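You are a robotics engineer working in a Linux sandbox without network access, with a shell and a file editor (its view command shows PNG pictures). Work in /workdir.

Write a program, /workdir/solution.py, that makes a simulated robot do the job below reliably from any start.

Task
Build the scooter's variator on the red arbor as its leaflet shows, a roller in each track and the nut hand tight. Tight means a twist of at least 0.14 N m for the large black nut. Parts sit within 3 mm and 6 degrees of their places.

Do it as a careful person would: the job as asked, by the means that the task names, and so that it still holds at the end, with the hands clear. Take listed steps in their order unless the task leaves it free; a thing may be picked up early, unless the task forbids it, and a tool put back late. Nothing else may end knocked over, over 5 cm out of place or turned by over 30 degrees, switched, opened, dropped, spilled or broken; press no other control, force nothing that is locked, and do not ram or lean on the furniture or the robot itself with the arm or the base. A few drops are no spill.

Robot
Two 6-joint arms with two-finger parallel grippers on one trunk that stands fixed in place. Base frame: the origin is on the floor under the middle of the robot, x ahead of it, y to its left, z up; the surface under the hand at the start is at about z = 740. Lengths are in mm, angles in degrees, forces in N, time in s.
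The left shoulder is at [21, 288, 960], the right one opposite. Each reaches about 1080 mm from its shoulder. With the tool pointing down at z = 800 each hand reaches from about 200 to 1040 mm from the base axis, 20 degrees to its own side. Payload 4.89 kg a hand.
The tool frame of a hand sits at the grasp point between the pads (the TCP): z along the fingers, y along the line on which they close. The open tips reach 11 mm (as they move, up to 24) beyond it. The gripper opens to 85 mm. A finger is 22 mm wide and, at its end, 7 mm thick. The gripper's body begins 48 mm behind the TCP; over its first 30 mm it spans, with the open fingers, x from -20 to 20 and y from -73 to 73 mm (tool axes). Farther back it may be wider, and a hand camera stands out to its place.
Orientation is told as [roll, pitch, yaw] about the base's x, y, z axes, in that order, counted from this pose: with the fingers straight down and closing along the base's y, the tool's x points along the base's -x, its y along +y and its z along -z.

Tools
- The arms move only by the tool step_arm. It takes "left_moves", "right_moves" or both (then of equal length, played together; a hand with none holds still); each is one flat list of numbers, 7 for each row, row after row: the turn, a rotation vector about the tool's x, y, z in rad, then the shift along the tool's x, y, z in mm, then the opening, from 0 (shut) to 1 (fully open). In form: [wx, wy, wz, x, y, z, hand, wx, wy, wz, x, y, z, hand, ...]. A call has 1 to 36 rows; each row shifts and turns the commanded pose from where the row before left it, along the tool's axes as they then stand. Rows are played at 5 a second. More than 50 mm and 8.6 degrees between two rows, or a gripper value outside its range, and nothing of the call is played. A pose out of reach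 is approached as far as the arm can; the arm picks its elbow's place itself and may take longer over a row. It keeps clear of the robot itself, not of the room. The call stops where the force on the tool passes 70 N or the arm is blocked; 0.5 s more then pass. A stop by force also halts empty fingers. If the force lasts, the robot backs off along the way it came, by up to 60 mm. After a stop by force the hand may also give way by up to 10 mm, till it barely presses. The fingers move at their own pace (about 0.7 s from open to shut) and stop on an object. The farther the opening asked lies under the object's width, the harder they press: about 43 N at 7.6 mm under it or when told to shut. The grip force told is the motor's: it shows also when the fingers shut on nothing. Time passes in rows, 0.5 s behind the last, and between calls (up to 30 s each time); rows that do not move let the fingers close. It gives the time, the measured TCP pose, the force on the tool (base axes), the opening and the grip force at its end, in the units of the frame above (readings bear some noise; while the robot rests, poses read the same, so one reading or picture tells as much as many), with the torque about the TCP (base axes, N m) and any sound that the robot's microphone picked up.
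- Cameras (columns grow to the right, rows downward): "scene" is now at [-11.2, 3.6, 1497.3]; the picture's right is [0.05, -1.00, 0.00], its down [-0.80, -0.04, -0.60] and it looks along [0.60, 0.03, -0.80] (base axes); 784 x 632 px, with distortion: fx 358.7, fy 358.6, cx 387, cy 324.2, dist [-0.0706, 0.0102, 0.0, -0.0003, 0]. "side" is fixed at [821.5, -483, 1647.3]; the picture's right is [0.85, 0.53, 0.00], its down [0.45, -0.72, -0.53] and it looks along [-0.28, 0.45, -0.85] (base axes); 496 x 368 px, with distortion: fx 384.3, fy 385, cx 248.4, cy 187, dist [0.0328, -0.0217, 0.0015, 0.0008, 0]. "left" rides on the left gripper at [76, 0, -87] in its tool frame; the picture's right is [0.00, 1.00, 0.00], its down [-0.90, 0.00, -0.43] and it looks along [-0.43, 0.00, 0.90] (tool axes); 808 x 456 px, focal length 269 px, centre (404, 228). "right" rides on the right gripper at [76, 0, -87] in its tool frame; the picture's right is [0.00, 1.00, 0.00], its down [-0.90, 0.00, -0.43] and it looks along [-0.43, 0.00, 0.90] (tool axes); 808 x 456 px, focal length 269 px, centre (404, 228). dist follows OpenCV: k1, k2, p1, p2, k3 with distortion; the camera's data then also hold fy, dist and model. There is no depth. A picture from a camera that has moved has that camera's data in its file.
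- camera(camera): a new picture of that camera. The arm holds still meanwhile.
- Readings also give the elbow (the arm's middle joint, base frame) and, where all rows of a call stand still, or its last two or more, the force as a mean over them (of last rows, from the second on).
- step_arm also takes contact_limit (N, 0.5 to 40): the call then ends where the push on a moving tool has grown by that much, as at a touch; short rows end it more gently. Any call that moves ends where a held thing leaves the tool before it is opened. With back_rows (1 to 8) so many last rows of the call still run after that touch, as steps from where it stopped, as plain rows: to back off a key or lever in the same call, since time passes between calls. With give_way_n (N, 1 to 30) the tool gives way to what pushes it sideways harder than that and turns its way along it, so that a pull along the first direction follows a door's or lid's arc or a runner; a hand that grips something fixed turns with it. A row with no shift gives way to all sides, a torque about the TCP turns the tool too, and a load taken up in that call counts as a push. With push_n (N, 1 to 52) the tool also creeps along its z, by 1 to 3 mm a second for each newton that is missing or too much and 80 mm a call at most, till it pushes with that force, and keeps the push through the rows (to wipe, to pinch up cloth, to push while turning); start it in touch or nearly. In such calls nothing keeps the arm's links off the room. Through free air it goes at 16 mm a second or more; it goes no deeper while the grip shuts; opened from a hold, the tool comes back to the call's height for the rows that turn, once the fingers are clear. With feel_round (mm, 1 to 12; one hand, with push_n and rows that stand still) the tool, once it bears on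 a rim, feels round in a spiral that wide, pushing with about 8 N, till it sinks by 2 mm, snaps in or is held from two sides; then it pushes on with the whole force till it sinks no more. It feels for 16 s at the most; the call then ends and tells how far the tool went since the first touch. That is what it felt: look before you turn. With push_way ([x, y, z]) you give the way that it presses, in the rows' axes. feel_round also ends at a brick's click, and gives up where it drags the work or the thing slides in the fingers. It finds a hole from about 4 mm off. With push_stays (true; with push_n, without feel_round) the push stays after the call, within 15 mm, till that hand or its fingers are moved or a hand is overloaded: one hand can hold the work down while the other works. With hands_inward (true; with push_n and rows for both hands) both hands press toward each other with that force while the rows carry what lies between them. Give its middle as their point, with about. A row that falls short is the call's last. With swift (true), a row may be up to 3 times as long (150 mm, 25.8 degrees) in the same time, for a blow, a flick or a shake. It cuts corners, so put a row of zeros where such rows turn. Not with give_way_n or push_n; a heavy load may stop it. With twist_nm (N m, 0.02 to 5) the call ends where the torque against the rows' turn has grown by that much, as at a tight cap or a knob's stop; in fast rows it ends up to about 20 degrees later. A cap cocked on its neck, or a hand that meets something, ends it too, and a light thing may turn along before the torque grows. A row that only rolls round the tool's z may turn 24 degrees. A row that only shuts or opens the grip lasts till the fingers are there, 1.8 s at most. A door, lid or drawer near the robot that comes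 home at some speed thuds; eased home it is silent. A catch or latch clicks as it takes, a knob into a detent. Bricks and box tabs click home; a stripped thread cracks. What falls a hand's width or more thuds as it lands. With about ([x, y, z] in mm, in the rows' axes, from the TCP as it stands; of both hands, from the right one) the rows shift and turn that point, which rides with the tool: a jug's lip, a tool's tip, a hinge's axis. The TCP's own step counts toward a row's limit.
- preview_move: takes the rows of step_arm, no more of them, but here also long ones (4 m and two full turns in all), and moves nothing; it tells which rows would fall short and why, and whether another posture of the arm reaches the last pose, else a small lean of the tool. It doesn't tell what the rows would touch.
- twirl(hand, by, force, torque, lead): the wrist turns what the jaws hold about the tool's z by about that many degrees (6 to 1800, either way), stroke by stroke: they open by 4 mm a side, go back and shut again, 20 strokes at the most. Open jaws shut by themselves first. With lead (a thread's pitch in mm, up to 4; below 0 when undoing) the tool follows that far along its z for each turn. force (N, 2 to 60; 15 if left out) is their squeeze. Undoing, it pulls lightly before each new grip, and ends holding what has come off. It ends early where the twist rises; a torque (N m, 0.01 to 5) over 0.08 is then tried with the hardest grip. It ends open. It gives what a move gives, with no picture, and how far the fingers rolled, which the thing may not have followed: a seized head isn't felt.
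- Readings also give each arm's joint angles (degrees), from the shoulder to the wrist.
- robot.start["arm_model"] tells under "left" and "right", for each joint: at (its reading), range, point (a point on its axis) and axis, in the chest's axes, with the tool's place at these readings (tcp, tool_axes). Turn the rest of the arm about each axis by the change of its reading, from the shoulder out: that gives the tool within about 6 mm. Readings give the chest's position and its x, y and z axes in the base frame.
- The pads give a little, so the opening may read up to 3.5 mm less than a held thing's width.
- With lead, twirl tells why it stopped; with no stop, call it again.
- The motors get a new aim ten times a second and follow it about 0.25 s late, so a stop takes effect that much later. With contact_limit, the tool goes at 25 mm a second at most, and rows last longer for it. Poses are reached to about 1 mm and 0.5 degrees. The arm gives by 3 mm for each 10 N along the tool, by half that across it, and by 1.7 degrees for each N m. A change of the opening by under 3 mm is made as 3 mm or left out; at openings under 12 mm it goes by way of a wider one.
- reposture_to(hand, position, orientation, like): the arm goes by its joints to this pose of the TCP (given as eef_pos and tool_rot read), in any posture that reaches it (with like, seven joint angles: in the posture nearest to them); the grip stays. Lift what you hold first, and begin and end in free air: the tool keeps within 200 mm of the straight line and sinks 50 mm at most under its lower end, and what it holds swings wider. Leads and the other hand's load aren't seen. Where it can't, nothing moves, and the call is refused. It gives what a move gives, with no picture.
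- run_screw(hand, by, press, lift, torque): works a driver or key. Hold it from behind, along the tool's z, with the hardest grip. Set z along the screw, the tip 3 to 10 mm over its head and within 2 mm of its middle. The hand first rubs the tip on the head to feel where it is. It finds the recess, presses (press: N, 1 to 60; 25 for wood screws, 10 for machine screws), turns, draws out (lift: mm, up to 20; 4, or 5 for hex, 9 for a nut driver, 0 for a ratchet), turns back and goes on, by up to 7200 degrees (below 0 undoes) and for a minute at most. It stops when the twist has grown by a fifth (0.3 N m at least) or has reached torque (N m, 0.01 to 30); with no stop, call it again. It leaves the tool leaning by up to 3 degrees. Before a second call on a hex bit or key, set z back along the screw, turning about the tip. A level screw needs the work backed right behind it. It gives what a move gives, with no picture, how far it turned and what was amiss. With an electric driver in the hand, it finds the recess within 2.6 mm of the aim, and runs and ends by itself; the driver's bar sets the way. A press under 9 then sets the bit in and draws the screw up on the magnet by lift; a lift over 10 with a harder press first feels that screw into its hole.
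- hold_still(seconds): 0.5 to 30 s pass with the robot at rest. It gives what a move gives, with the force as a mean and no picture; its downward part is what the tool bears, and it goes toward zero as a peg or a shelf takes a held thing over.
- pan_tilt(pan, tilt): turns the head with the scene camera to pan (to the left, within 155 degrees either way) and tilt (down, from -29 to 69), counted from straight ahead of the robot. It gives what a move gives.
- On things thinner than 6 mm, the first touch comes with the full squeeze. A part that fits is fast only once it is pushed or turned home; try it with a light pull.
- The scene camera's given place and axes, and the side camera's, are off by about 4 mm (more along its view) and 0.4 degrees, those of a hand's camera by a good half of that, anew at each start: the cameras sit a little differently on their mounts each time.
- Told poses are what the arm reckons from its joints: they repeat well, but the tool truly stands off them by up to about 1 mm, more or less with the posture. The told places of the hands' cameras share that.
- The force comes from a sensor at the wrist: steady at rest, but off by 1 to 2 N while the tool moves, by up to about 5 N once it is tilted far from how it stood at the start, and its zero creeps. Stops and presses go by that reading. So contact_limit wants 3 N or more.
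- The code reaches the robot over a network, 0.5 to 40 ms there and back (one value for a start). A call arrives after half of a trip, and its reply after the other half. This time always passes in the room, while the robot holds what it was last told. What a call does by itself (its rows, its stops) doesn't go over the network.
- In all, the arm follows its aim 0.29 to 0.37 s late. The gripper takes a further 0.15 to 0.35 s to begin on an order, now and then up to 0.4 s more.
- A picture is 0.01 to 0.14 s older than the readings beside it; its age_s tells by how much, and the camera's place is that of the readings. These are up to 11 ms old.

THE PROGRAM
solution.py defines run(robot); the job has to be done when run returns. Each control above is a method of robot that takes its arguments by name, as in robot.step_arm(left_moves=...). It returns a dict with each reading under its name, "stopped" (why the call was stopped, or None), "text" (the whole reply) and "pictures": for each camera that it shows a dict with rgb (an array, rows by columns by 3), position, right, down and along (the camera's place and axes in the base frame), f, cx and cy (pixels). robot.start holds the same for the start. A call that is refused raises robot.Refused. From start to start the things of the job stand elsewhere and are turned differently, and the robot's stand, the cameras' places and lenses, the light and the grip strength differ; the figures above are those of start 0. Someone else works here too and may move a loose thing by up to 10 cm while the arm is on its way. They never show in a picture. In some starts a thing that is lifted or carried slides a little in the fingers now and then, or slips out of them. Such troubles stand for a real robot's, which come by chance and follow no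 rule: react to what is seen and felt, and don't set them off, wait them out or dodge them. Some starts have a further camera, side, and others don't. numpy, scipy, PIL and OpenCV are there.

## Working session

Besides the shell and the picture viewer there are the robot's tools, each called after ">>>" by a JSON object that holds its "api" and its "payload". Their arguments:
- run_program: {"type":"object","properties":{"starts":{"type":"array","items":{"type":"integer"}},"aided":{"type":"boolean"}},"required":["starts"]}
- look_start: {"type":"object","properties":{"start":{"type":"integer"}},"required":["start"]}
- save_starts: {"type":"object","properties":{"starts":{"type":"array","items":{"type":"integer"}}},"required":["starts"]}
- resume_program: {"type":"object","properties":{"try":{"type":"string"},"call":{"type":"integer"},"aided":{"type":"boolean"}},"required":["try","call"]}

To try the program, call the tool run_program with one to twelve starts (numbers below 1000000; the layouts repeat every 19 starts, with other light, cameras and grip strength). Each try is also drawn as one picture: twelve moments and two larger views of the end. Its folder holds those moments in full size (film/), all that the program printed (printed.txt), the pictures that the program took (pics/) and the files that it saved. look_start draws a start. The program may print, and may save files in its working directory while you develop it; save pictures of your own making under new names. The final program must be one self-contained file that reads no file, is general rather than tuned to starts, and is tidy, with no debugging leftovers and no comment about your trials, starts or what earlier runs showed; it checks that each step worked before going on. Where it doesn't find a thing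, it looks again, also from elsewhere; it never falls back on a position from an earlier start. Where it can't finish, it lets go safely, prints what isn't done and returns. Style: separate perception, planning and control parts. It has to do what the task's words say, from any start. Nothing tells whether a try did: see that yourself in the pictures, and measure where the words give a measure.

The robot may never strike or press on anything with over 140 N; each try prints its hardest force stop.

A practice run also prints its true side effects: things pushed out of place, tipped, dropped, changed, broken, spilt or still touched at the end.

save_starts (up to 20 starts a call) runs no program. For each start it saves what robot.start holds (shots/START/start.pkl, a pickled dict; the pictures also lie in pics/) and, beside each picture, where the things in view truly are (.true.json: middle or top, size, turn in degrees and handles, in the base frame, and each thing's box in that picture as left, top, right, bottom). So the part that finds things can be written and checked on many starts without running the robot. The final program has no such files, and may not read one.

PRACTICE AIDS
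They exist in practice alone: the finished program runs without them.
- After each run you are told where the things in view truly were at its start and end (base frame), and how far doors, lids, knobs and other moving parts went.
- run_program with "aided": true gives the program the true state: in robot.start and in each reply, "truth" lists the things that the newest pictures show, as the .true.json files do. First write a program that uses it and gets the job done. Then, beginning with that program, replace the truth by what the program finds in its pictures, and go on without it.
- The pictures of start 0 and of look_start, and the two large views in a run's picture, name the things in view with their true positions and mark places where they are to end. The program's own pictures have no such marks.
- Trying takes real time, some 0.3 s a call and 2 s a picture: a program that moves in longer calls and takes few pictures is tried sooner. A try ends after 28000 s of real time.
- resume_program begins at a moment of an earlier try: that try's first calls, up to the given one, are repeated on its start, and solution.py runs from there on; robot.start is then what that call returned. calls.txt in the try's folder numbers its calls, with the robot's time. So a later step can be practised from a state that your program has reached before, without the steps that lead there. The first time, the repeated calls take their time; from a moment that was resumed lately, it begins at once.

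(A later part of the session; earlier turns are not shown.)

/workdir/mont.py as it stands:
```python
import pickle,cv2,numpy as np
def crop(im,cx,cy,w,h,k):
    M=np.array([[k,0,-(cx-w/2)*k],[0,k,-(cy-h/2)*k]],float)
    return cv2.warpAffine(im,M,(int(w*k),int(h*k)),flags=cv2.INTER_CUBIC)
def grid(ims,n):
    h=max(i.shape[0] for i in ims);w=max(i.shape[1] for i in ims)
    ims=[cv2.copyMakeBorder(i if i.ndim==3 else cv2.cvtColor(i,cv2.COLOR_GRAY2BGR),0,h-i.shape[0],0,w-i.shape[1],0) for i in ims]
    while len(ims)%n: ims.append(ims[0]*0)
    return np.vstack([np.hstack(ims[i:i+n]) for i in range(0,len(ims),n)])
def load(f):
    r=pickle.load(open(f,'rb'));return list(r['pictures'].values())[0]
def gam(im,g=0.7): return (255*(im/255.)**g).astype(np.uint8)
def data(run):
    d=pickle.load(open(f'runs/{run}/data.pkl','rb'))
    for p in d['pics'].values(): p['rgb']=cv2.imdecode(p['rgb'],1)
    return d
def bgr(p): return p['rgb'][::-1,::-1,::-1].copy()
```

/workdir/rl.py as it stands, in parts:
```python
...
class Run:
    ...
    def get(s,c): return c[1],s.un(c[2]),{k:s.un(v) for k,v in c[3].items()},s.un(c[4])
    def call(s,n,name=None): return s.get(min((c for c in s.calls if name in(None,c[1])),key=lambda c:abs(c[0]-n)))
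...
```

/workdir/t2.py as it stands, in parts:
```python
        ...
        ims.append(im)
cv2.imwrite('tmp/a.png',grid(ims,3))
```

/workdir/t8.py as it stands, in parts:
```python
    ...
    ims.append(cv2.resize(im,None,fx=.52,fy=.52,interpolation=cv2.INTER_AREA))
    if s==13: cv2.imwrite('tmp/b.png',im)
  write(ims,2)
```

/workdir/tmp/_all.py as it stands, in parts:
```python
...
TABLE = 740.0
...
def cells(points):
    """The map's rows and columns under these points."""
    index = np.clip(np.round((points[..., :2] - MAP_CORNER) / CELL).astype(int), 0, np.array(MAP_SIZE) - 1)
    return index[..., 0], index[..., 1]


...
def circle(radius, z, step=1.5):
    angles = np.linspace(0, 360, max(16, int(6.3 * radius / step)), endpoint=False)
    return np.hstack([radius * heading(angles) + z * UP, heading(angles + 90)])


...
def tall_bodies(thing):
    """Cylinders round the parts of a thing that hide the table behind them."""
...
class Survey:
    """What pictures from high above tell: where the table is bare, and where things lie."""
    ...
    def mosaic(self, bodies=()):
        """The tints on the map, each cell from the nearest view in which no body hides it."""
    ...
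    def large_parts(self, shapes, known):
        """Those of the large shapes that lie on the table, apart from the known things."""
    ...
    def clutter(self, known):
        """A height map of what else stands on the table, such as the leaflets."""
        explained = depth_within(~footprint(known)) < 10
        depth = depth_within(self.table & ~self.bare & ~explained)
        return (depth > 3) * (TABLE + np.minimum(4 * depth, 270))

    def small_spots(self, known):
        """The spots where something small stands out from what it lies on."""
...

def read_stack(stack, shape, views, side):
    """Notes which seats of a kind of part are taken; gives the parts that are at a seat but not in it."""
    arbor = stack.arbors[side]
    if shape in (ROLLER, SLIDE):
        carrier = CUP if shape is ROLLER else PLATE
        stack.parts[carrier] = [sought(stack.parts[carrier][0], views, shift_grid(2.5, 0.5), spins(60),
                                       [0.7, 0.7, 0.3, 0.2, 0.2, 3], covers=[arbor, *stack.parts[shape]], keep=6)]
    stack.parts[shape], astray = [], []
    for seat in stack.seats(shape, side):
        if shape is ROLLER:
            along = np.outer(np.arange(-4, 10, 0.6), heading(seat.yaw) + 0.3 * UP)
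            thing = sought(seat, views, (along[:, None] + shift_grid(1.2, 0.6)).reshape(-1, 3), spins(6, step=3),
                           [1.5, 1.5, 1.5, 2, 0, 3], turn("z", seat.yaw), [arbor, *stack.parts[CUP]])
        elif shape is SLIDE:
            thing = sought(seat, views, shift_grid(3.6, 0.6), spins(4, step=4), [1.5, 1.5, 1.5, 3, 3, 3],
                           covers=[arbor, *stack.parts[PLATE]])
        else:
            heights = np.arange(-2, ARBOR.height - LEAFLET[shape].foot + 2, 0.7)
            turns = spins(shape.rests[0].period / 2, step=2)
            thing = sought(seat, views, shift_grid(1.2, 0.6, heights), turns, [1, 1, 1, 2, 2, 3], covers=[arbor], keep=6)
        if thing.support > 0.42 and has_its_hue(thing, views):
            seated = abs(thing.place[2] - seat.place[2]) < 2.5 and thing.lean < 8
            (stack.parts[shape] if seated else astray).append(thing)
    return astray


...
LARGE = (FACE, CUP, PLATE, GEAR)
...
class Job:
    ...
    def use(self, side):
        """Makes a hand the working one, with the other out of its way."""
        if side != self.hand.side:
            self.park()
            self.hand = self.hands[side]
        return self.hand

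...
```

```bash
cd /workdir; cat src/b_views.py; cat dev.py; ls runs/024_start15 runs/024_start15/film
```

```text
def box_corners(xs, ys, zs):
    return np.array(list(product(xs, ys, zs)), float)


def gripper_boxes(width):
    """The gripper as boxes in the tool frame: pads, their holders, knuckles, body."""
    inner, tip = width / 2, tip_reach(width)
    outer = 48 + 0.3 * width
    boxes = []
    for s in (-1, 1):
        boxes.append(((-11, 11), (s * inner, s * (inner + 7.5)), (tip - 38, tip)))
        boxes.append(((-14, 14), (s * (inner + 1), s * (inner + 24)), (tip - 62, tip - 30)))
        boxes.append(((-20, 20), (s * min(inner + 1, 22), s * outer), (-80, tip - 50)))
    boxes.append(((-22, 22), (-38, 38), (-80, -58)))
    return boxes


# =============================================================================
# Perception: pictures
# =============================================================================

class View:
    """A picture of a hand camera, with the pose and opening of that hand."""

    def __init__(self, picture, pose, width, mount=np.zeros(6), wood_hue=0.0):
        self.picture = picture["rgb"]
        self.focal = picture["f"]
        self.centre = np.array([picture["cx"], picture["cy"]]) - 0.5
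        self.size = np.array(self.picture.shape[1::-1])
        self.pose, self.width, self.wood_hue = pose, width, wood_hue
        self.told_place = np.array(picture["position"], float)
        self.told_axes = Rotation.from_matrix(
            np.column_stack([picture[k] for k in ("right", "down", "along")])).as_matrix()
        self.remount(mount)
        self.hidden = self.shadow(pose[:3] + box_corners(*box) @ tool_axes(pose).T for box in gripper_boxes(width))

    @property
    def rgb(self):
        return self.picture.astype(np.float32)

    def remount(self, mount):
        """Corrects the told camera by a shift and a turn in its own axes."""
        self.place = self.told_place + self.told_axes @ mount[:3]
        self.axes = self.told_axes @ Rotation.from_rotvec(mount[3:], degrees=True).as_matrix()

    def pixels(self, points):
        q = (points - self.place) @ self.axes
        return q[..., :2] / np.maximum(q[..., 2:], 5.0) * self.focal + self.centre

    def from_above(self, image, z):
        """An image of this view laid on the map, as if all it shows were at the height z."""
        lens = np.array([[self.focal, 0, self.centre[0]], [0, self.focal, self.centre[1]], [0, 0, 1]])
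        level = np.column_stack([[0, CELL, 0], [CELL, 0, 0], np.array([*MAP_CORNER, z]) - self.place])
        return cv2.warpPerspective(image.astype(np.float32), lens @ self.axes.T @ level, MAP_SIZE[::-1],
                                   flags=cv2.INTER_LINEAR | cv2.WARP_INVERSE_MAP)

    def scale(self, point):
        """Pixels per mm at a point."""
        return self.focal / max((point - self.place) @ self.axes[:, 2], 5.0)

    def shadow(self, bodies):
        """The pixels that convex bodies cover, each given by some of its points."""
        mask = np.zeros(self.picture.shape[:2], np.uint8)
        for points in bodies:
            cv2.fillConvexPoly(mask, cv2.convexHull(self.pixels(points).round().astype(np.int32)), 1)
        return cv2.dilate(mask, np.ones((3, 3), np.uint8)).astype(bool)

    def shows(self, pixels, points=None):
        """Which pixels lie in the picture and beside the gripper, or their points in front of it."""
        inside = np.all((pixels > 3) & (pixels < self.size - 4), axis=-1)
        spot = np.clip(pixels, 0, self.size - 1).round().astype(int)
        clear = ~self.hidden[spot[..., 1], spot[..., 0]]
        if points is not None:
            x, y, z = np.moveaxis((points - self.pose[:3]) @ tool_axes(self.pose), -1, 0)
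            clear |= (np.abs(y) < self.width / 2 - 1) & (np.abs(x) < 15) & (np.abs(z) < tip_reach(self.width))
        return inside & clear

    def colours(self, pixels, image=None):
        image = self.rgb if image is None else image
        grid = pixels.astype(np.float32).reshape(len(pixels), -1, 2)
        values = cv2.remap(image, grid, None, cv2.INTER_LINEAR, borderMode=cv2.BORDER_REPLICATE)
        return values.reshape(*pixels.shape[:-1], *image.shape[2:])

    @cached_property
    def hues(self):
        """How much bluer than the table each pixel is."""
        return np.log((self.rgb[..., 2] + 8) / (self.rgb[..., 0] + 8)) - np.float32(self.wood_hue)

    @property
    @lru_cache(maxsize=6)
    def slopes(self):
        """How clearly each pixel lies on an edge, for twelve directions of its normal."""
        tone = np.log(cv2.GaussianBlur(self.rgb, (0, 0), 0.7) + 25)
        gx, gy = (cv2.Sobel(tone, cv2.CV_32F, *d) / 8 for d in ((1, 0), (0, 1)))
        xx, xy, yy = ((a * b).mean(axis=2) for a, b in ((gx, gx), (gx, gy), (gy, gy)))
        power = xx + yy + 1e-9
        noise = max(6 * float(np.median(power[~self.hidden])), 0.02 ** 2)
        clear = power / (power + noise) * power / cv2.dilate(power, np.ones((3, 3), np.uint8))
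        return np.stack([(255 * clear * ((c * c * xx + 2 * c * s * xy + s * s * yy) / power) ** 3).astype(np.uint8)
                         for c, s, _ in heading(np.arange(12) * 15.0).astype(np.float32)])

    @property
    @lru_cache(maxsize=6)
    def broad_slopes(self):
        """The slopes, widened for a coarse search."""
        cross = cv2.getStructuringElement(cv2.MORPH_CROSS, (3, 3))
        return np.stack([cv2.GaussianBlur(cv2.dilate(s, cross), (3, 3), 0.6) for s in self.slopes])

    def edges_met(self, outline, shifts):
        """For each shift of an outline, the sum of the broad slopes under its points."""
        points = ((outline[:, :3] - self.place) @ self.axes).astype(np.float32).T
        x, y, z = points[:, None] + (shifts @ self.axes).astype(np.float32).T[..., None]
        zoom = np.float32(self.focal) / np.maximum(z, 5)
        columns, rows = (np.clip(v * zoom + np.float32(centre + 0.5), 0, int(size) - 1).astype(np.int32)
                         for v, centre, size in zip((x, y), self.centre, self.size))
        channels = slope_channels(in_picture(self, outline)[1]).astype(np.int32)
        return self.broad_slopes.take((channels * int(self.size[1]) + rows) * int(self.size[0]) + columns).sum(axis=1)


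# =============================================================================
# Perception: fitting outlines to the edges in pictures
# =============================================================================

def line(a, b, step=1.5):
    """Points along a straight edge, each with its tangent."""
    a, b = np.array(a, float), np.array(b, float)
    count = max(1, int(np.linalg.norm(b - a) / step))
    points = a + (np.arange(count)[:, None] + 0.5) / count * (b - a)
    return np.hstack([points, np.tile(unit(b - a), (count, 1))])


def loop(corners, z, step=1.5):
    return np.vstack([line([*a, z], [*b, z], step) for a, b in zip(corners, np.roll(corners, -1, axis=0))])


def circle(radius, z, step=1.5):
    angles = np.linspace(0, 360, max(16, int(6.3 * radius / step)), endpoint=False)
    return np.hstack([radius * heading(angles) + z * UP, heading(angles + 90)])


def carried(outline, axes, place=0.0):
    return np.hstack([outline[:, :3] @ axes.T + place, outline[:, 3:] @ axes.T])


def in_picture(view, outline):
    """The pixels of an outline, and its normals there."""
    pixels = view.pixels(outline[:, :3])
    along = unit(view.pixels(outline[:, :3] + 0.2 * outline[:, 3:]) - pixels)
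    return pixels, along[:, ::-1] * [1, -1]


def slope_channels(normals):
    return np.round(np.degrees(np.arctan2(normals[:, 1], normals[:, 0])) / 15).astype(int) % 12


def edge_support(view, outline):
    """For each point of an outline, how clearly the picture has an edge there (0 to 1)."""
    pixels, normals = in_picture(view, outline)
    near = pixels[:, None] + np.array([-0.6, 0, 0.6])[:, None] * normals[:, None]
    spot = np.clip(near, 0, view.size - 1).round().astype(int)
    return view.slopes[slope_channels(normals)[:, None], spot[..., 1], spot[..., 0]].max(axis=1) / 255


def nearest_edges(view, outline, reach):
    """Looks across an outline for the picture's edges: their pixels, normals and weights."""
    pixels, normals = in_picture(view, outline)
    steps = np.arange(-reach - 1.5, reach + 1.6, 0.5)
    across = pixels[:, None] + steps[:, None] * normals[:, None]
    along = (normals[:, ::-1] * [1, -1])[:, None]
    profile = view.colours(np.stack([across + k * along for k in (-1, 0, 1)], axis=1)).mean(axis=1)
    rise = ndimage.gaussian_filter1d(profile, 1.3, axis=1, order=1, mode="nearest")
    strength = np.linalg.norm(rise, axis=2) / (profile.mean(axis=(1, 2))[:, None] + 25)
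    middle = strength[:, 1:-1]
    peaks = (middle >= strength[:, :-2]) & (middle > strength[:, 2:])
    merit = peaks * middle / (middle + 0.03) * np.exp(-0.5 * (steps[1:-1] / (0.7 * reach)) ** 2)
    best = merit.argmax(axis=1) + 1
    rows = np.arange(len(best))
    before, peak, after = (strength[rows, best + k] for k in (-1, 0, 1))
    fine = np.clip(0.5 * (before - after) / np.minimum(before - 2 * peak + after, -1e-9), -1, 1)
    weights = (merit.max(axis=1) > 0) * peak ** 2 / (peak ** 2 + 0.025 ** 2)
    return pixels + (steps[best] + 0.5 * fine)[:, None] * normals, normals, weights


def fit_outlines(tracks, start, spread, reaches=(4, 2.5, 1.5, 1.5)):
    """Finds the parameters at which outlines lie on the edges of their pictures.

    tracks(p) lists (view, placed) for what is visible at the parameters p, where placed(q)
    gives that outline at parameters q.  spread tells how far each may stray from its start.
    """
    start, spread = np.array(start, float), np.array(spread, float)
    p = start.copy()
    for reach in reaches:
        found = [(view, placed, nearest_edges(view, placed(p), reach))
                 for view, placed in tracks(p) if len(placed(p))]
        if not found:
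            break
        weights = np.concatenate([edges[2] for _, _, edges in found])

        def gaps(q):
            return np.concatenate([((view.pixels(placed(q)[:, :3]) - spots) * normals).sum(axis=1)
                                   for view, placed, (spots, normals, _) in found])

        for _ in range(4):
            gap = gaps(p)
            slope = np.column_stack([(gaps(p + 0.01 * e) - gap) / 0.01 for e in np.eye(len(p))])
            trust = weights / (1 + (gap / (0.25 * reach)) ** 2)
            p = p - np.linalg.solve(slope.T @ (trust[:, None] * slope) + np.diag(spread ** -2),
                                    slope.T @ (trust * gap) + (p - start) / spread ** 2)
    return p

import sys,glob,pickle,time
from mont import *
def use(*mods):
    src=''.join(open(f).read() for f in sorted(glob.glob('src/*.py')) if not mods or f[4] in mods)
    open('tmp/_all.py','w').write(src)
    sys.path.insert(0,'tmp'); sys.modules.pop('_all',None)
    import _all
    sys._getframe(1).f_globals.update({k:v for k,v in vars(_all).items() if not k.startswith('__')})
    return _all
def draw(view,outlines,centre,w=120,h=None,k=4,text=None,g=0.7):
    h=h or w
    c=view.pixels(np.array(centre,float)) if len(centre)==3 else np.array(centre,float)
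    im=gam(crop(view.rgb[...,::-1].astype(np.uint8).copy(),c[0],c[1],w,h,k),g)
    for o,col in zip(outlines,[(0,0,255),(0,255,0),(255,0,255),(255,255,0)]*9):
        for q in view.pixels(o[:,:3]):
            cv2.circle(im,tuple(((q-c+[w/2,h/2])*k*4).round().astype(int)),3,col,-1,cv2.LINE_AA,2)
    im=im[::-1,::-1].copy()
    if text: cv2.putText(im,text,(4,14),0,0.45,(0,255,255),1)
    return im
def views(run):
    d=data(run);V=sys.modules['_all'].View
    class D(dict):
        def __missing__(s,n):
            p=d['pics'][n];s[n]=V(p,p['pose'],p['width'],p.get('mount',np.zeros(6)));s[n].truth=p.get('truth');return s[n]
    r=D();r.names=list(d['pics']);r.d=d;return r
def state(f): return pickle.load(open('runs/'+f,'rb'))
def out(t,v,covers=()): return sys.modules['_all'].carried(t.outline(v,covers),t.axes,t.place)
def write(ims,n=3,f='a'): cv2.imwrite('tmp/%s.png'%f,grid(ims,n))
runs/024_start15:
calls.txt
film
film.png
log.pkl
pics
printed.txt
solution.py
trace.txt

runs/024_start15/film:
00_0s.png
01_34s.png
02_103s.png
03_155s.png
04_231s.png
05_381s.png
06_526s.png
07_809s.png
08_953s.png
09_1114s.png
10_1374s.png
11_1565s.png
```

```bash
cd /workdir; cat > t23.py <<'E'
from rl import *
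use()
R=Run(sys.argv[1]);n=int(sys.argv[2])
print([c[0] for c in R.calls if c[1]=='Survey'])
_,a,_,_=R.call(n,'Survey')
sv=Survey(a[0])
_,b,_,_=R.call(n-30,'read_stack')
st=b[0]
board=Survey(R.get([c for c in R.calls if c[1]=='Survey'][0])[1][0]).board()
known=[*st.things,board]
known+=sv.large_parts([s for s in LARGE if not st.parts[s]],known)
cl=sv.clutter(known)
spots=sv.small_spots(known)
t=sv.mosaic([body for thing in known for body in tall_bodies(thing)])
im=np.clip(np.dstack([t[...,2]+t[...,1]+t[...,0],t[...,2],t[...,2]+t[...,1]])*70+150,0,255).astype(np.uint8)
im2=np.dstack([sv.bare*120,sv.table*80,np.clip(cl-TABLE,0,255)]).astype(np.uint8)
ims=[]
for i in(im,im2):
    i=cv2.resize(i,None,fx=2,fy=2)[::-1,::-1].copy()
    for s in spots:
        r,c=cells(s.place);p=(i.shape[1]-2*int(c),i.shape[0]-2*int(r))
        cv2.circle(i,p,14,(0,255,255),1);cv2.putText(i,'%.1f %.1f'%(s.merit,s.hue[0]),(p[0]+14,p[1]),0,0.4,(0,0,255) if len(ims)==0 else (255,255,255),1)
    ims.append(i)
cv2.imwrite('tmp/a.png',ims[0]);cv2.imwrite('tmp/b.png',cv2.resize(ims[1],None,fx=.6,fy=.6))
for s in sorted(spots,key=lambda s:-s.merit): print(s.place,s.hue.round(2),round(s.merit,1))
E
python3 t23.py 024_start15 820
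```

```text
[40, 211, 324, 473, 551, 819, 864, 908, 952, 997, 1048, 1093]Traceback (most recent call last):
  File "/workdir/t23.py", line 11, in <module>
    known+=sv.large_parts([s for s in LARGE if not st.parts[s]],known)
                                                   ~~~~~~~~^^^
KeyError: <_all.Shape object at 0x7f6f57aa8b90>
```

View /workdir/tmp/a.png

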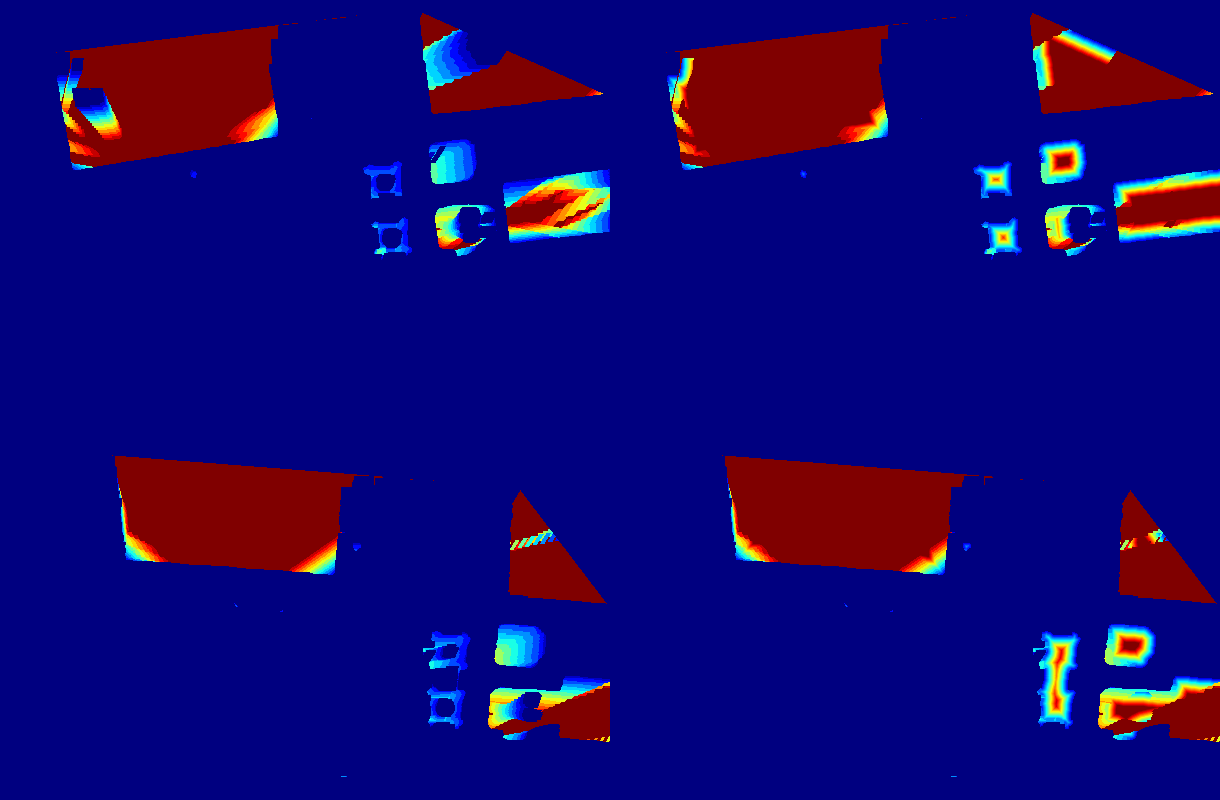

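View /workdir/tmp/b.png

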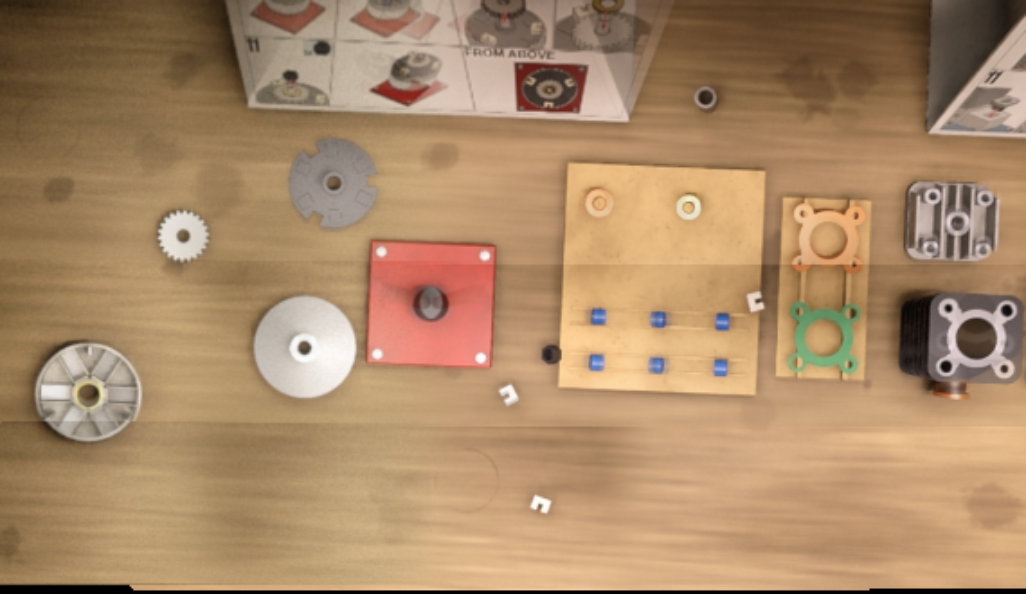

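```bash
cd /workdir; sed -i 's/^use()$//' t23.py; python3 t23.py 024_start15 820
```

```text
[40, 211, 324, 473, 551, 819, 864, 908, 952, 997, 1048, 1093]
[610. 128.] [-1.01  1.12] 3.9
[598. 120.] [-1.01  1.11] 3.9
[686. 110.] [-0.52  0.67] 3.9
[678.  62.] [-0.83  0.96] 3.9
[610.  40.] [-0.82  0.93] 3.8
[ 934. -178.] [ 0.29 -0.1 ] 3.5
[594.   0.] [ 0.23 -0.11] 3.2
[498. 198.] [ 0.34 -0.11] 3.1
[ 496. -256.] [ 0.29 -0.09] 3.0
[ 474. -106.] [ 0.23 -0.06] 2.6
[1034. -122.] [-0.06  0.02] 2.5
[ 734. -386.] [-0.29  0.15] 2.4
[ 624. -322.] [ 0.33 -0.35] 2.4
[ 736. -324.] [-0.28  0.15] 2.4
[1026. -458.] [-0.06  0.02] 2.1
[ 624. -384.] [ 0.14 -0.23] 2.1
[ 564. -380.] [ 0.24 -0.32] 2.0
[ 566. -318.] [ 0.11 -0.21] 1.9
[ 572. -576.] [ 0.21 -0.09] 1.9
[ 604. -536.] [ 0.05 -0.01] 1.6
[ 624. -506.] [ 0.17 -0.05] 1.6
[ 860. -716.] [ 0.79 -0.34] 1.5
[ 666. -500.] [ 0.04 -0.01] 1.2
[ 540. -468.] [-0.15  0.07] 1.2
[ 846. -468.] [ 0.17 -0.05] 1.1
[ 676. -384.] [-0.04  0.05] 1.1
[ 676. -324.] [0.04 0.02] 1.1
[ 768. -140.] [-0.17  0.01] 1.0
[ 650. -476.] [ 0.36 -0.11] 1.0
[ 576. -548.] [ 0.37 -0.11] 1.0
[ 836. -760.] [-0.04  0.01] 0.9
[ 664. -374.] [-0.03  0.02] 0.9
[ 750. -440.] [ 0.06 -0.01] 0.7
[ 640. -444.] [-0.06  0.02] 0.6
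[ 692. -444.] [ 0.28 -0.08] 0.6
[ 710. -440.] [ 0.13 -0.03] 0.6
[848. 312.] [ 0.09 -0.03] 0.4
[ 834. -102.] [ 0.08 -0.02] 0.3
[ 596. -314.] [-0.03 -0.05] 0.2
[830. -76.] [-0.04  0.03] 0.2
[ 566. -434.] [-0.03  0.02] 0.1
[ 534. -510.] [-0.17  0.1 ] -0.0
[ 938. -458.] [-0.09  0.03] -0.1
[830. -38.] [-0.06  0.03] -0.3
[832. -16.] [-0.04  0.02] -0.3
[838. 220.] [-0.03  0.02] -0.3
[ 836. -532.] [ 0.05 -0.01] -0.4
```

View /workdir/tmp/a.png

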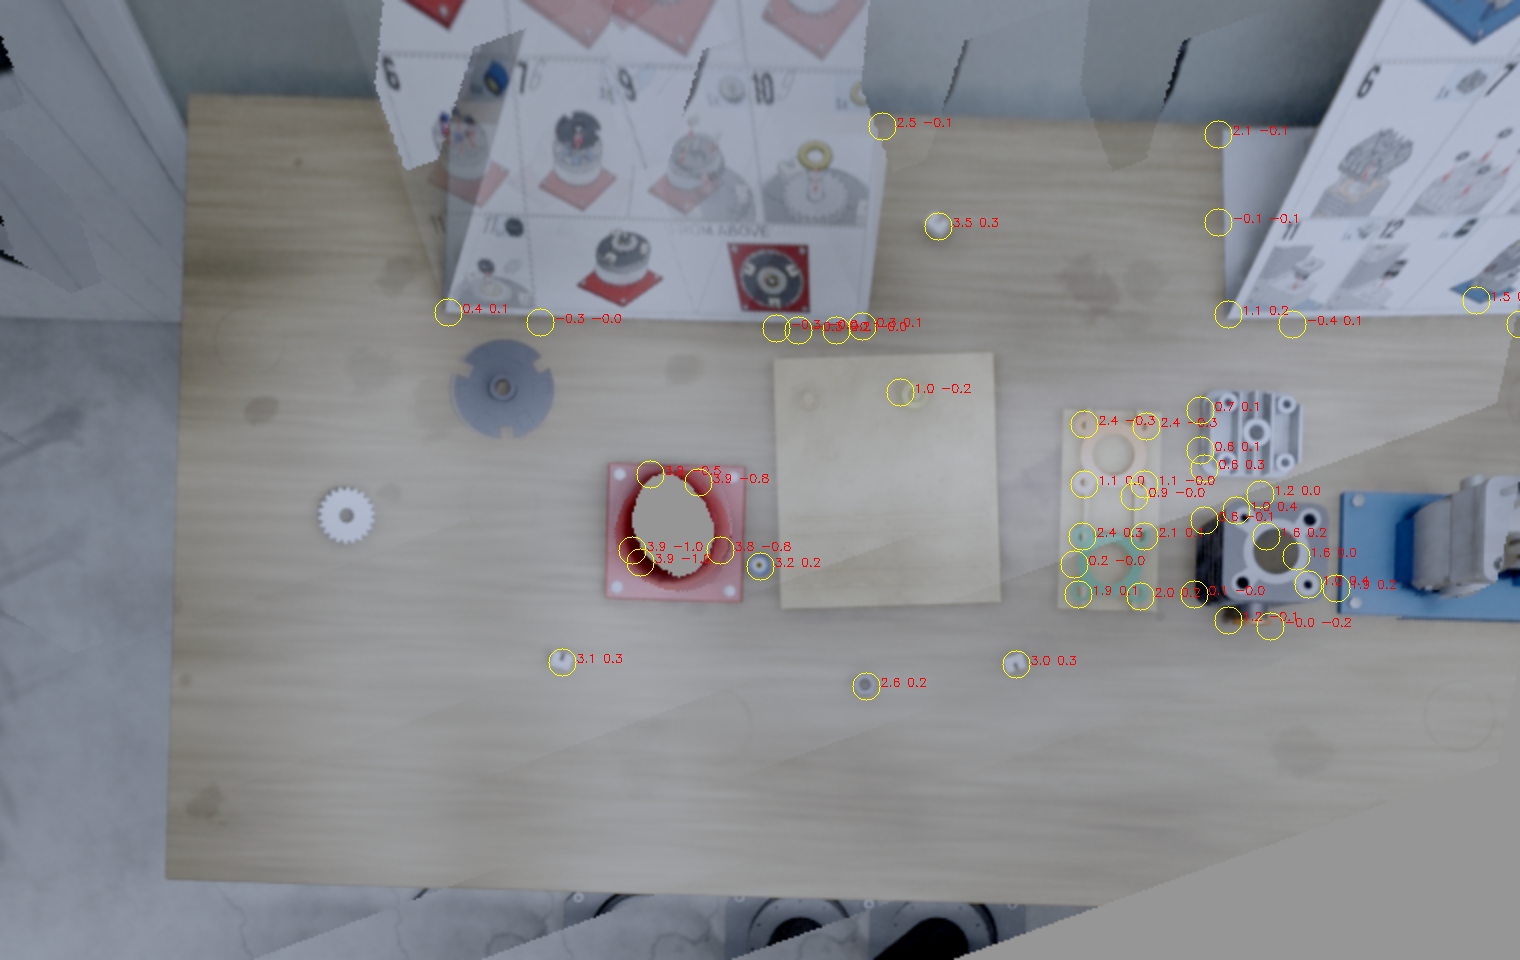

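View /workdir/tmp/b.png

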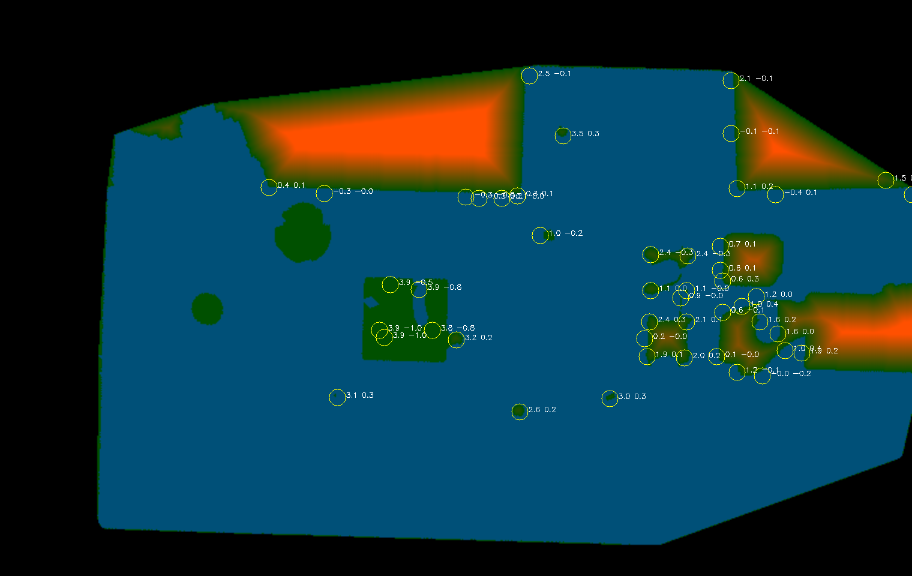

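```bash
cd /workdir; cat src/c_shapes.py; cat ed.py sl.py
```

```text
# =============================================================================
# Perception: the shapes of the parts
# =============================================================================

@dataclass
class Piece:
    """A body: its sharp edges, its round walls (radius, foot, top) and a test for being inside."""
    edges: np.ndarray
    walls: list
    holds: object


def section(*polygons):
    """A test for lying within a plane figure; further polygons are holes in the first."""
    cell, low = 0.2, np.min(polygons[0], axis=0) - 1.0
    cells = [np.round((np.array(p) - low) / cell).astype(np.int32) for p in polygons]
    grid = np.zeros(cells[0].max(axis=0)[::-1] + 6, np.uint8)
    cv2.fillPoly(grid, cells, 1)
    grid = cv2.erode(grid, np.ones((3, 3), np.uint8)).astype(bool)

    def holds(a, b):
        return grid[np.clip((b - low[1]) / cell + 0.5, 0, grid.shape[0] - 1).astype(int),
                    np.clip((a - low[0]) / cell + 0.5, 0, grid.shape[1] - 1).astype(int)]
    return holds


def lathe(profile, rims=None, step=1.5):
    """A turned body from its profile of (radius, height); rims are the corners that show."""
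    inside = section(profile)
    walls = [(a[0], a[1], b[1]) for a, b in zip(profile, profile[1:]) if a[0] == b[0] and b[1] > a[1] + 4]
    edges = np.vstack([circle(r, z, step) for r, z in rims or profile])
    return Piece(edges, walls, lambda x, y, z: inside(np.hypot(x, y), z))


def prism(corners, foot, top, bore=None, upright_edges=True, step=1.5):
    corners = np.array(corners, float)
    edges = [loop(corners, z, step) for z in (foot, top)]
    if upright_edges:
        edges += [line([*c, foot], [*c, top], step) for c in corners]
    holes = []
    if bore:
        edges += [circle(bore, z, step) for z in (foot, top)]
        holes = [circle(bore, 0)[:, :2]]
    inside = section(corners, *holes)
    return Piece(np.vstack(edges), [], lambda x, y, z: inside(x, y) & (z > foot + 0.2) & (z < top - 0.2))


def unmarked(piece):
    """A body whose edges are too faint to go by."""
    return replace(piece, edges=piece.edges[:0])


def markings(edges, angles=(0,)):
    """Edges without a body, repeated round the axis."""
    return Piece(np.vstack([carried(np.vstack(edges), turn("z", a)) for a in angles]), [], None)


@dataclass(frozen=True)
class Rest:
    """A way to lie on a level surface: the axes, the middle's height and the period of the yaw."""
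    axes: np.ndarray
    height: float
    period: float


class Shape:
    """A kind of part.  Its pieces stand on z = 0; its own frame lies at half its height.

    The first of its rests is the one in which it is mounted.
    """

    def __init__(self, name, radius, height, period, *pieces, rests=None):
        self.name, self.radius, self.height, self.round = name, radius, height, period == 0
        self.pieces = pieces
        self.edges = carried(np.vstack([p.edges for p in pieces]), np.eye(3), -UP * height / 2)
        self.rests = rests or [Rest(np.eye(3), height / 2, period)]

    def holds(self, points):
        x, y, z = np.moveaxis(points + UP * self.height / 2, -1, 0)
        return np.any([p.holds(x, y, z) for p in self.pieces if p.holds], axis=0)

    def hides(self, points, eye):
        """Which points this shape hides from an eye, all in its own frame."""
        rays = unit(eye - points)
        nearest = -(points * rays).sum(axis=1)
        span = np.hypot(self.radius, self.height / 2)
        begin = np.maximum(nearest - span, 0.6)
        steps = begin[:, None] + np.linspace(0, 1, 40) ** 1.5 * np.maximum(nearest + span - begin, 0)[:, None]
        return self.holds(points[:, None] + steps[..., None] * rays[:, None]).any(axis=1)

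    def outline_from(self, eye):
        """The edges and contours that an eye in the shape's frame sees."""
        lines = [self.edges]
        for radius, foot, top in (w for p in self.pieces for w in p.walls):
            if np.hypot(*eye[:2]) > 1.5 * radius:
                spread = np.degrees(np.arccos(radius / np.hypot(*eye[:2])))
                for side in (-1, 1):
                    at = radius * heading(bearing(eye) + side * spread) - UP * self.height / 2
                    lines.append(line(at + foot * UP, at + top * UP))
        outline = np.vstack(lines)
        end_on = np.abs((unit(eye - outline[:, :3]) * outline[:, 3:]).sum(axis=1)) > 0.95
        return outline[~end_on & ~self.hides(outline[:, :3], eye)]


def ring(name, radius, bore, height):
    return Shape(name, radius, height, 0, lathe([(bore, 0), (radius, 0), (radius, height), (bore, height)]))


def round_about(radii_and_angles, angles):
    return np.array([r * heading(a + b)[:2] for a in angles for r, b in radii_and_angles])


def oblong(x, y):
    return np.array([(x, y), (-x, y), (-x, -y), (x, -y)], float)


def u_form(back, half_width):
    return [(-back, -half_width), (7, -half_width), (7, -2.2), (-0.4, -2.2),
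            (-0.4, 2.2), (7, 2.2), (7, half_width), (-back, half_width)]


RIBS = (0, 120, 240)
TRACKS = (30, 90, 150, 210, 270, 330)
BEDS = [(x, y, 0) for x in (-95.5, -45.5) for y in (-70, 0, 70)]
PEGS = [(82.3, 75, 18.5), (82.3, -28.5, 18.5)]
NOTCH = [(50.7, -7.7), (38.4, -10.2), (38.4, 10.2), (50.7, 7.7)]

ARBOR = Shape(
    "arbor", 95, 142.3, 90,
    prism(oblong(66.7, 66.7), 0, 10, upright_edges=False, step=6),
    lathe([(0, 10), (18.5, 10), (18.5, 35.4), (7, 35.4), (7, 122), (6, 122), (6, 141.3), (5, 142.3), (0, 142.3)],
          rims=[(18.5, 35.4)], step=3),
    markings([circle(5, 142.3, 0.7)]),
    *[unmarked(prism(circle(6, 0)[:, :2] + bolt, 10, 14)) for bolt in oblong(57, 57)])
BOARD = Shape(
    "roller board", 166, 25, 360,
    prism(oblong(123.5, 109.5), 0, 10, upright_edges=False, step=6),
    *[unmarked(prism(oblong(1.5, 100) + [rail, 0], 9, 11.5)) for rail in (-104, -87, -54, -37)],
    *[unmarked(prism(circle(r, 0)[:, :2] + peg[:2], 9, top)) for peg in PEGS for r, top in ((9, peg[2]), (5.5, 25))])
FACE = Shape(
    "pulley face", 56, 33.6, 0,
    lathe([(7.4, 0), (50, 0), (50, 10), (56, 10), (56, 13), (15, 27), (15, 33.6), (7.4, 33.6)],
          rims=[(56, 13), (15, 33.6), (7.4, 33.6)], step=2.5))
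CUP = Shape(
    "roller cup", 56, 40, 120,
    lathe([(12.1, 0), (18, 0), (56, 11), (56, 29), (52.5, 29), (52.5, 15), (18, 7), (18, 26), (12.1, 26)],
          rims=[(56, 29), (52.5, 29), (18, 26), (12.1, 26)], step=4),
    markings([line([24, y, 18], [48, y, 23.2], 4) for y in (-9.9, -8.1, 8.1, 9.9)], TRACKS),
    markings([line([r, y, 26], [r, y, 39], 1.5) for r, y in ((43.6, 1.4), (43.6, -1.4), (50, 1.4), (50, -1.4))]
             + [line([43.8, y, 39.5], [49.8, y, 39.5], 1) for y in (-1.3, 1.3)], RIBS))
PLATE = Shape(
    "ramp plate", 51, 11.6, 120,
    prism(round_about(NOTCH + [(50.7, a) for a in np.linspace(7.7, 112.3, 24)[1:-1]], RIBS), 0, 2.5,
          upright_edges=False),
    lathe([(7.65, 2.5), (13, 2.5), (13, 11.6), (7.65, 11.6)], rims=[(13, 11.6), (7.65, 11.6)]))
GEAR = Shape(
    "starter gear", 28, 10, 360 / 22,
    prism(round_about([(24.6, -5.3), (27.9, -3.1), (27.9, 3.1), (24.6, 5.3)], np.arange(22) * 360 / 22),
          0, 10, bore=7.5, upright_edges=False))
SHIM = ring("copper shim", 15.3, 8.2, 2)
WASHER = ring("gold washer", 13.3, 6.8, 3)
SLEEVE = Shape(
    "drive sleeve", 11.7, 30, 0,
    lathe([(7.9, 0), (10.7, 0), (11.7, 1), (11.7, 29), (10.7, 30), (7.9, 30)],
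          rims=[(7.9, 0), (11.4, 0.3), (11.4, 29.7), (7.9, 30)]),
    rests=[Rest(np.eye(3), 15, 0), Rest(turn("x", 90), 11.4, 180)])
ROLLER = Shape(
    "roller", 9, 14, 0,
    lathe([(3, 0), (7.7, 0), (8.7, 1), (8.7, 13), (7.7, 14), (3, 14)],
          rims=[(6.1, 0), (8.35, 0.3), (8.35, 13.7), (6.1, 14)]),
    rests=[Rest(turn("x", 90), 9, 180), Rest(np.eye(3), 7, 0)])
NUT = Shape(
    "nut", 11, 12, 60, prism(round_about([(11, 0)], range(0, 360, 60)), 0, 12, bore=5.8),
    rests=[Rest(np.eye(3), 6, 60), Rest(turn("x", 90), 9.5, 180)])
SLIDE = Shape(
    "slide piece", 12, 17.5, 360, prism(u_form(7, 9.5), 7.8, 17.5), prism(u_form(4.3, 6.1), 1, 7.8),
    rests=[Rest(turn(axis, angle), height, 360) for axis, angle, height in (
        ("x", 0, 8.75), ("x", 180, 8.75), ("x", 90, 9.5), ("x", -90, 9.5), ("y", 90, 7), ("y", -98, 7.5))])
ONE_WAY_UP = (FACE, CUP, PLATE, SLIDE)


@dataclass(eq=False)
class Thing:
    """A shape at a place (its middle).

    support is the share of its outline that the pictures bear out; evidence weighs
    that by the outline's length, so that different shapes can be compared.
    """
    shape: Shape
    place: np.ndarray
    axes: np.ndarray = field(default_factory=lambda: np.eye(3))
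    support: float = 0.0
    evidence: float = 0.0

    @property
    def yaw(self):
        return bearing(self.axes[:, 0]) if abs(self.axes[2, 0]) < 0.7 else bearing(self.axes[:, 1]) - 90

    @property
    def lean(self):
        """How far its axis stands off the attitude in which it is mounted."""
        return abs(slant(self.plain().axes[:, 2]) - slant(self.shape.rests[0].axes[:, 2]))

    @cached_property
    def edges(self):
        return self.shape.edges[:, :3] @ self.axes.T + self.place

    @property
    def foot(self):
        """The height of its lowest point."""
        return min(self.edges[:, 2].min(), self.point(0, 0, 0)[2])

    @cached_property
    def relief(self):
        """A map of the height of its top, zero beside it."""
        relief = np.zeros(MAP_SIZE, np.float32)
        near = np.linalg.norm(MAP - self.place[:2], axis=-1) < self.shape.radius + 10
        places, tops = MAP[near], relief[near]
        for z in np.arange(self.place[2] + self.shape.height / 2 + 10, self.foot, -0.5):
            inside = self.shape.holds(self.local(np.column_stack([places, np.full(len(places), z)])))
            tops[inside] = np.maximum(tops[inside], z + 0.4)
        relief[near] = tops
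        np.maximum.at(relief, cells(self.edges), self.edges[:, 2])
        return relief

    def local(self, points):
        return (points - self.place) @ self.axes

    def point(self, x, y, z):
        """A point of the thing, its height counted from the thing's foot."""
        return self.place + self.axes @ [x, y, z - self.shape.height / 2]

    def seen_from(self, pose):
        """The thing in the frame of a tool at this pose."""
        axes = tool_axes(pose)
        return replace(self, place=(self.place - pose[:3]) @ axes, axes=axes.T @ self.axes)

    def carried_to(self, pose):
        """A thing given in the tool frame, with the tool at this pose."""
        axes = tool_axes(pose)
        return replace(self, place=pose[:3] + axes @ self.place, axes=axes @ self.axes)

    def plain(self):
        """The same thing, with its axes rid of turns that leave its shape as it is."""
        axes = self.axes @ turn("x", 180) if self.axes[2, 2] < 0 and self.shape not in ONE_WAY_UP else self.axes
        if self.shape.round:
            axes = turn("ZX", bearing(axes[:, 2]) + 90, slant(axes[:, 2]))
        return replace(self, axes=axes)

    def settled(self):
        """The thing turned into the nearest attitude in which it rests on a level surface."""
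        ups = [sign * self.plain().axes @ rest.axes[2] for rest in self.shape.rests for sign in (1, -1)]
        up = min(ups, key=slant)
        return self.moved(np.array([0, 0, 0, *unit(np.cross(up, UP)) * slant(up)]))

    def outline(self, view, covers=()):
        """What a view sees of the thing, in the thing's frame."""
        own = self.shape.outline_from(self.local(view.place))
        points = own[:, :3] @ self.axes.T + self.place
        seen = view.shows(view.pixels(points), points)
        for other in covers:
            seen &= ~other.shape.hides(other.local(points), other.local(view.place))
        return own[seen]

    def moved(self, by, frame=np.eye(3)):
        """The thing shifted and turned about its middle by a vector of six, in a frame's axes."""
        spin = Rotation.from_rotvec(frame @ by[3:], degrees=True).as_matrix()
        return replace(self, place=self.place + frame @ by[:3], axes=spin @ self.axes)


def rated(thing, views, covers=()):
    """The thing with the share of its outline that the views bear out."""
    values = np.concatenate([edge_support(v, carried(thing.outline(v, covers), thing.axes, thing.place))
                             for v in views])
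    fair_sight = len(views) * len(thing.shape.edges) / 4 if covers else 20
    return replace(thing, support=float(values.sum() / max(len(values), fair_sight)),
                   evidence=float((values - 0.33).sum()))


def explained(thing, views, covers):
    """The share of the pictures' edges on and close round a thing that lie on its outline or on a known one."""
    on_outline, total = 0.0, 1.0
    for view in views:
        points = [t.outline(view)[:, :3] @ t.axes.T + t.place for t in (thing, *covers)]
        gaps = []
        for pixels in (view.pixels(points[0]), view.pixels(np.vstack(points))):
            marks = np.ones(view.hidden.shape, np.uint8)
            marks[tuple(np.clip(pixels, 0, view.size - 1).round().astype(int).T[::-1])] = 0
            gaps.append(cv2.distanceTransform(marks, cv2.DIST_L2, 5))
        region = (view.shadow([thing.edges]) | (gaps[0] < 6)) & ~view.hidden
        edges = np.maximum(view.slopes[:, region].max(axis=0) - 100.0, 0)
        on_outline += edges[gaps[0][region] < 2.1].sum()
        total += edges[(gaps[0][region] < 2.1) | (gaps[1][region] > 2.1)].sum()
    return on_outline / total


def refined(thing, views, spread, frame=np.eye(3), covers=(), reaches=(3, 2, 1.5, 1.5)):
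    """Fits a thing to the views; spread is how far it may shift and turn, in a frame's axes."""
    def placed(outline):
        def at(q):
            now = thing.moved(q, frame)
            return carried(outline, now.axes, now.place)
        return at

    def tracks(p):
        return [(v, placed(thing.moved(p, frame).outline(v, covers))) for v in views]

    best = fit_outlines(tracks, np.zeros(6), np.maximum(spread, 1e-3), reaches)
    return rated(thing.moved(best, frame), views, covers)


def best_shift(thing, views, shifts, covers=()):
    """The thing at that one of the shifts where its outline meets the most edges."""
    total, count = np.zeros(len(shifts)), 0
    for view in views:
        outline = carried(thing.outline(view, covers), thing.axes, thing.place)
        outline = outline[::max(1, len(outline) // 70)]
        if len(outline):
            total += view.edges_met(outline, shifts)
            count += len(outline)
    return replace(thing, place=thing.place + shifts[total.argmax()], support=total.max() / max(count, 25))


def shift_grid(radius, step, heights=(0,)):
    ticks = np.arange(-np.ceil(radius / step), np.ceil(radius / step) + 1) * step
    return np.array([(x, y, z) for x, y, z in product(ticks, ticks, heights) if np.hypot(x, y) <= radius + step / 2])


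def sought(thing, views, shifts, turns, spread, frame=np.eye(3), covers=(), keep=1):
    """The best fit among shifts and turns (rotation vectors) of a thing, in a frame's axes."""
    tries = [best_shift(thing.moved(np.array([0, 0, 0, *t]), frame), views, shifts @ frame.T, covers) for t in turns]
    tries.sort(key=lambda t: -t.support)
    return max((refined(t, views, spread, frame, covers, reaches=(2, 1.5, 1.5)) for t in tries[:keep]),
               key=lambda t: t.evidence)


def tumbled(thing, views, radius, lean, spin, covers):
    """The best fit of a thing that may be shifted any way, lean and be spun round its axis, within limits."""
    turns = []
    for tilt in np.arange(0, lean + 1, 15):
        for way in np.linspace(0, 360, max(1, round(22 * np.sin(np.radians(tilt)))), endpoint=False):
            turns += [(way, tilt, twist - way) for twist in spins(spin, step=18)[:, 2]]
    turns = Rotation.from_euler("ZXZ", turns, degrees=True).as_rotvec(degrees=True)
    shifts = shift_grid(radius, 1.2, np.arange(-radius, radius + 1, 1.8))
    shifts = shifts[np.linalg.norm(shifts, axis=1) < radius + 1]
    return sought(thing, views, shifts, turns, [2, 2, 2, 8, 8, 0 if thing.shape.round else 8], thing.axes, covers, keep=8)


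def spins(span, axis=UP, step=1.5):
    return np.arange(-int(span / step), int(span / step) + 1)[:, None] * step * np.array(axis)


def hue_of(thing, views):
    """How much bluer than the table the top of a thing is; of a roller, the part round its brass core."""
    points = np.column_stack([MAP[thing.relief > 0], thing.relief[thing.relief > 0]])
    hues = []
    for view in views:
        pixels = view.pixels(points)
        hues += list(view.colours(pixels[:, None], view.hues)[view.shows(pixels, points), 0])
    return float(np.percentile(hues, 75 if thing.shape is ROLLER else 50)) if hues else 0.0


def best_of(fits, least_support):
    return max((t for t in fits if t.support > least_support), key=lambda t: t.evidence, default=None)


def located(shape, views, near, level, radius, rests=None, covers=(), keep=4):
    """The best fit of a shape that rests on a level, within a radius of a place."""
    step = 1.6 / max(v.scale(np.array([near[0], near[1], level])) for v in views)
    shifts = shift_grid(radius, step)
    guesses = []
    for rest in rests or shape.rests:
        count = max(1, round(rest.period / min(12, np.degrees(2 * step / shape.radius))))
        tries = [best_shift(Thing(shape, np.array([near[0], near[1], level + rest.height]),
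                                  turn("z", k * rest.period / count) @ rest.axes), views, shifts, covers)
                 for k in range(count)]
        guesses += [t for k, t in enumerate(tries)
                    if t.support >= max(tries[k - 1].support, tries[(k + 1) % count].support)]
    guesses.sort(key=lambda t: -t.support)
    fits = [refined(t, views, [2, 2, 0.7, 0.3, 0.3, 6], covers=covers) for t in guesses[:keep]]
    return max(fits, key=lambda t: t.evidence)


# =============================================================================
# Perception: how a hand camera sits on its mount
# =============================================================================

def pad_outline(view):
    """The contours of the finger pads, in the base frame."""
    inner, outer, tip = view.width / 2 + 0.17, view.width / 2 + 6.5, tip_reach(view.width)
    lines = []
    for s in (-1, 1):
        lines += [line([11, s * (inner + 1), tip - 3], [11, s * (outer - 1), tip - 3], 0.5),
                  line([11, s * outer, tip - 5], [11, s * outer, tip - 13]),
                  line([6, s * inner, tip + 0.7], [-6, s * inner, tip + 0.7]),
                  line([-11, s * inner, tip - 6], [-11, s * inner, tip - 34], 2)]
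    return carried(np.vstack(lines), tool_axes(view.pose), view.pose[:3])


def mount_tracks(views, arbor=None):
    """Tracks for fit_outlines: six parameters of the mount, then six of the arbor."""
    def placed(view, outline, on_arbor):
        def at(q):
            view.remount(q[:6])
            return carried(outline, arbor.moved(q[6:]).axes, arbor.place + q[6:9]) if on_arbor else outline
        return at

    def tracks(p):
        for view in views:
            view.remount(p[:6])
        return ([(v, placed(v, pad_outline(v), False)) for v in views]
                + [(v, placed(v, arbor.moved(p[6:]).outline(v), True)) for v in views if arbor])
    return tracks


def mount_from_pads(views):
    """A first correction of a hand camera, from where its own open fingers show."""
    ticks = np.arange(-9, 9.1, 0.75)
    shifts = np.array(list(product(ticks, ticks, np.arange(-10, 10.1, 1.0))))
    total = np.zeros(len(shifts))
    for view in views:
        view.remount(np.zeros(6))
        total += view.edges_met(pad_outline(view), -shifts @ view.axes.T)
    start = [*shifts[total.argmax()], 0, 0, 0]
    mount = fit_outlines(mount_tracks(views), start, [3, 3, 3, 0.03, 0.03, 0.03], (3, 2, 1.5))
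    for view in views:
        view.remount(mount)
    return mount


def mount_and_arbor(views, mount, arbor):
    """Fits the camera's mount and the arbor together, to views from several sides."""
    best = fit_outlines(mount_tracks(views, arbor), [*mount, 0, 0, 0, 0, 0, 0],
                        [1, 1, 1, 0.3, 0.3, 0.3, 3, 3, 2, 0.3, 0.3, 3], (3, 2, 1.5, 1.5))
    for view in views:
        view.remount(best[:6])
    arbor = rated(arbor.moved(best[6:]), views)
    tip = arbor.point(0, 0, ARBOR.height)
    return best[:6], replace(arbor, place=tip - UP * ARBOR.height / 2, axes=turn("z", wrap(arbor.yaw, 90)))
class F:
    def __init__(s,k):
        import glob
        s.n=glob.glob('src/%s_*.py'%k)[0] if len(k)==1 else k
    @property
    def t(s): return open(s.n).read()
    def rep(s,a,b):
        t=s.t;assert t.count(a)==1,(t.count(a),a);open(s.n,'w').write(t.replace(a,b));return s
    def between(s,a,b,new):
        t=s.t;assert t.count(a)==1,(t.count(a),a);i=t.index(a);j=t.index(b,i+1) if b else len(t);open(s.n,'w').write(t[:i]+new+t[j:]);return s
A,B,C,D,E,H,G=(F(k) for k in 'abcdefg');T=F('dev_tail.py')
import sys,glob,re,numpy as np
n=0
for d in sorted(sum((glob.glob('runs/%s*'%a) for a in sys.argv[1:]),[])):
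    last=None
    for l in open(d+'/trace.txt'):
        m=re.search(r'~.{9}\[(.*?)\] y(-?\d+) t(\d+)',l)
        if 'in_fingers' in l: last=m and np.array(eval(m.group(1)));name=l.split('<')[1].split()[0];n+=1
        if 'check_hold' in l and m and last is not None:
            e=np.array(eval(m.group(1)));s=float(l.split('[')[1].split()[0])
            if name!='roller' and s>1 or abs(e[2]-last[2])>1.5 and s<3 or (int(m.group(3))>3 and name!='roller'): print(d[5:],l.strip()[:150],last)
        if 'left the tool' in l: print(d[5:],name,l[:40])
print(n,'carries')
```

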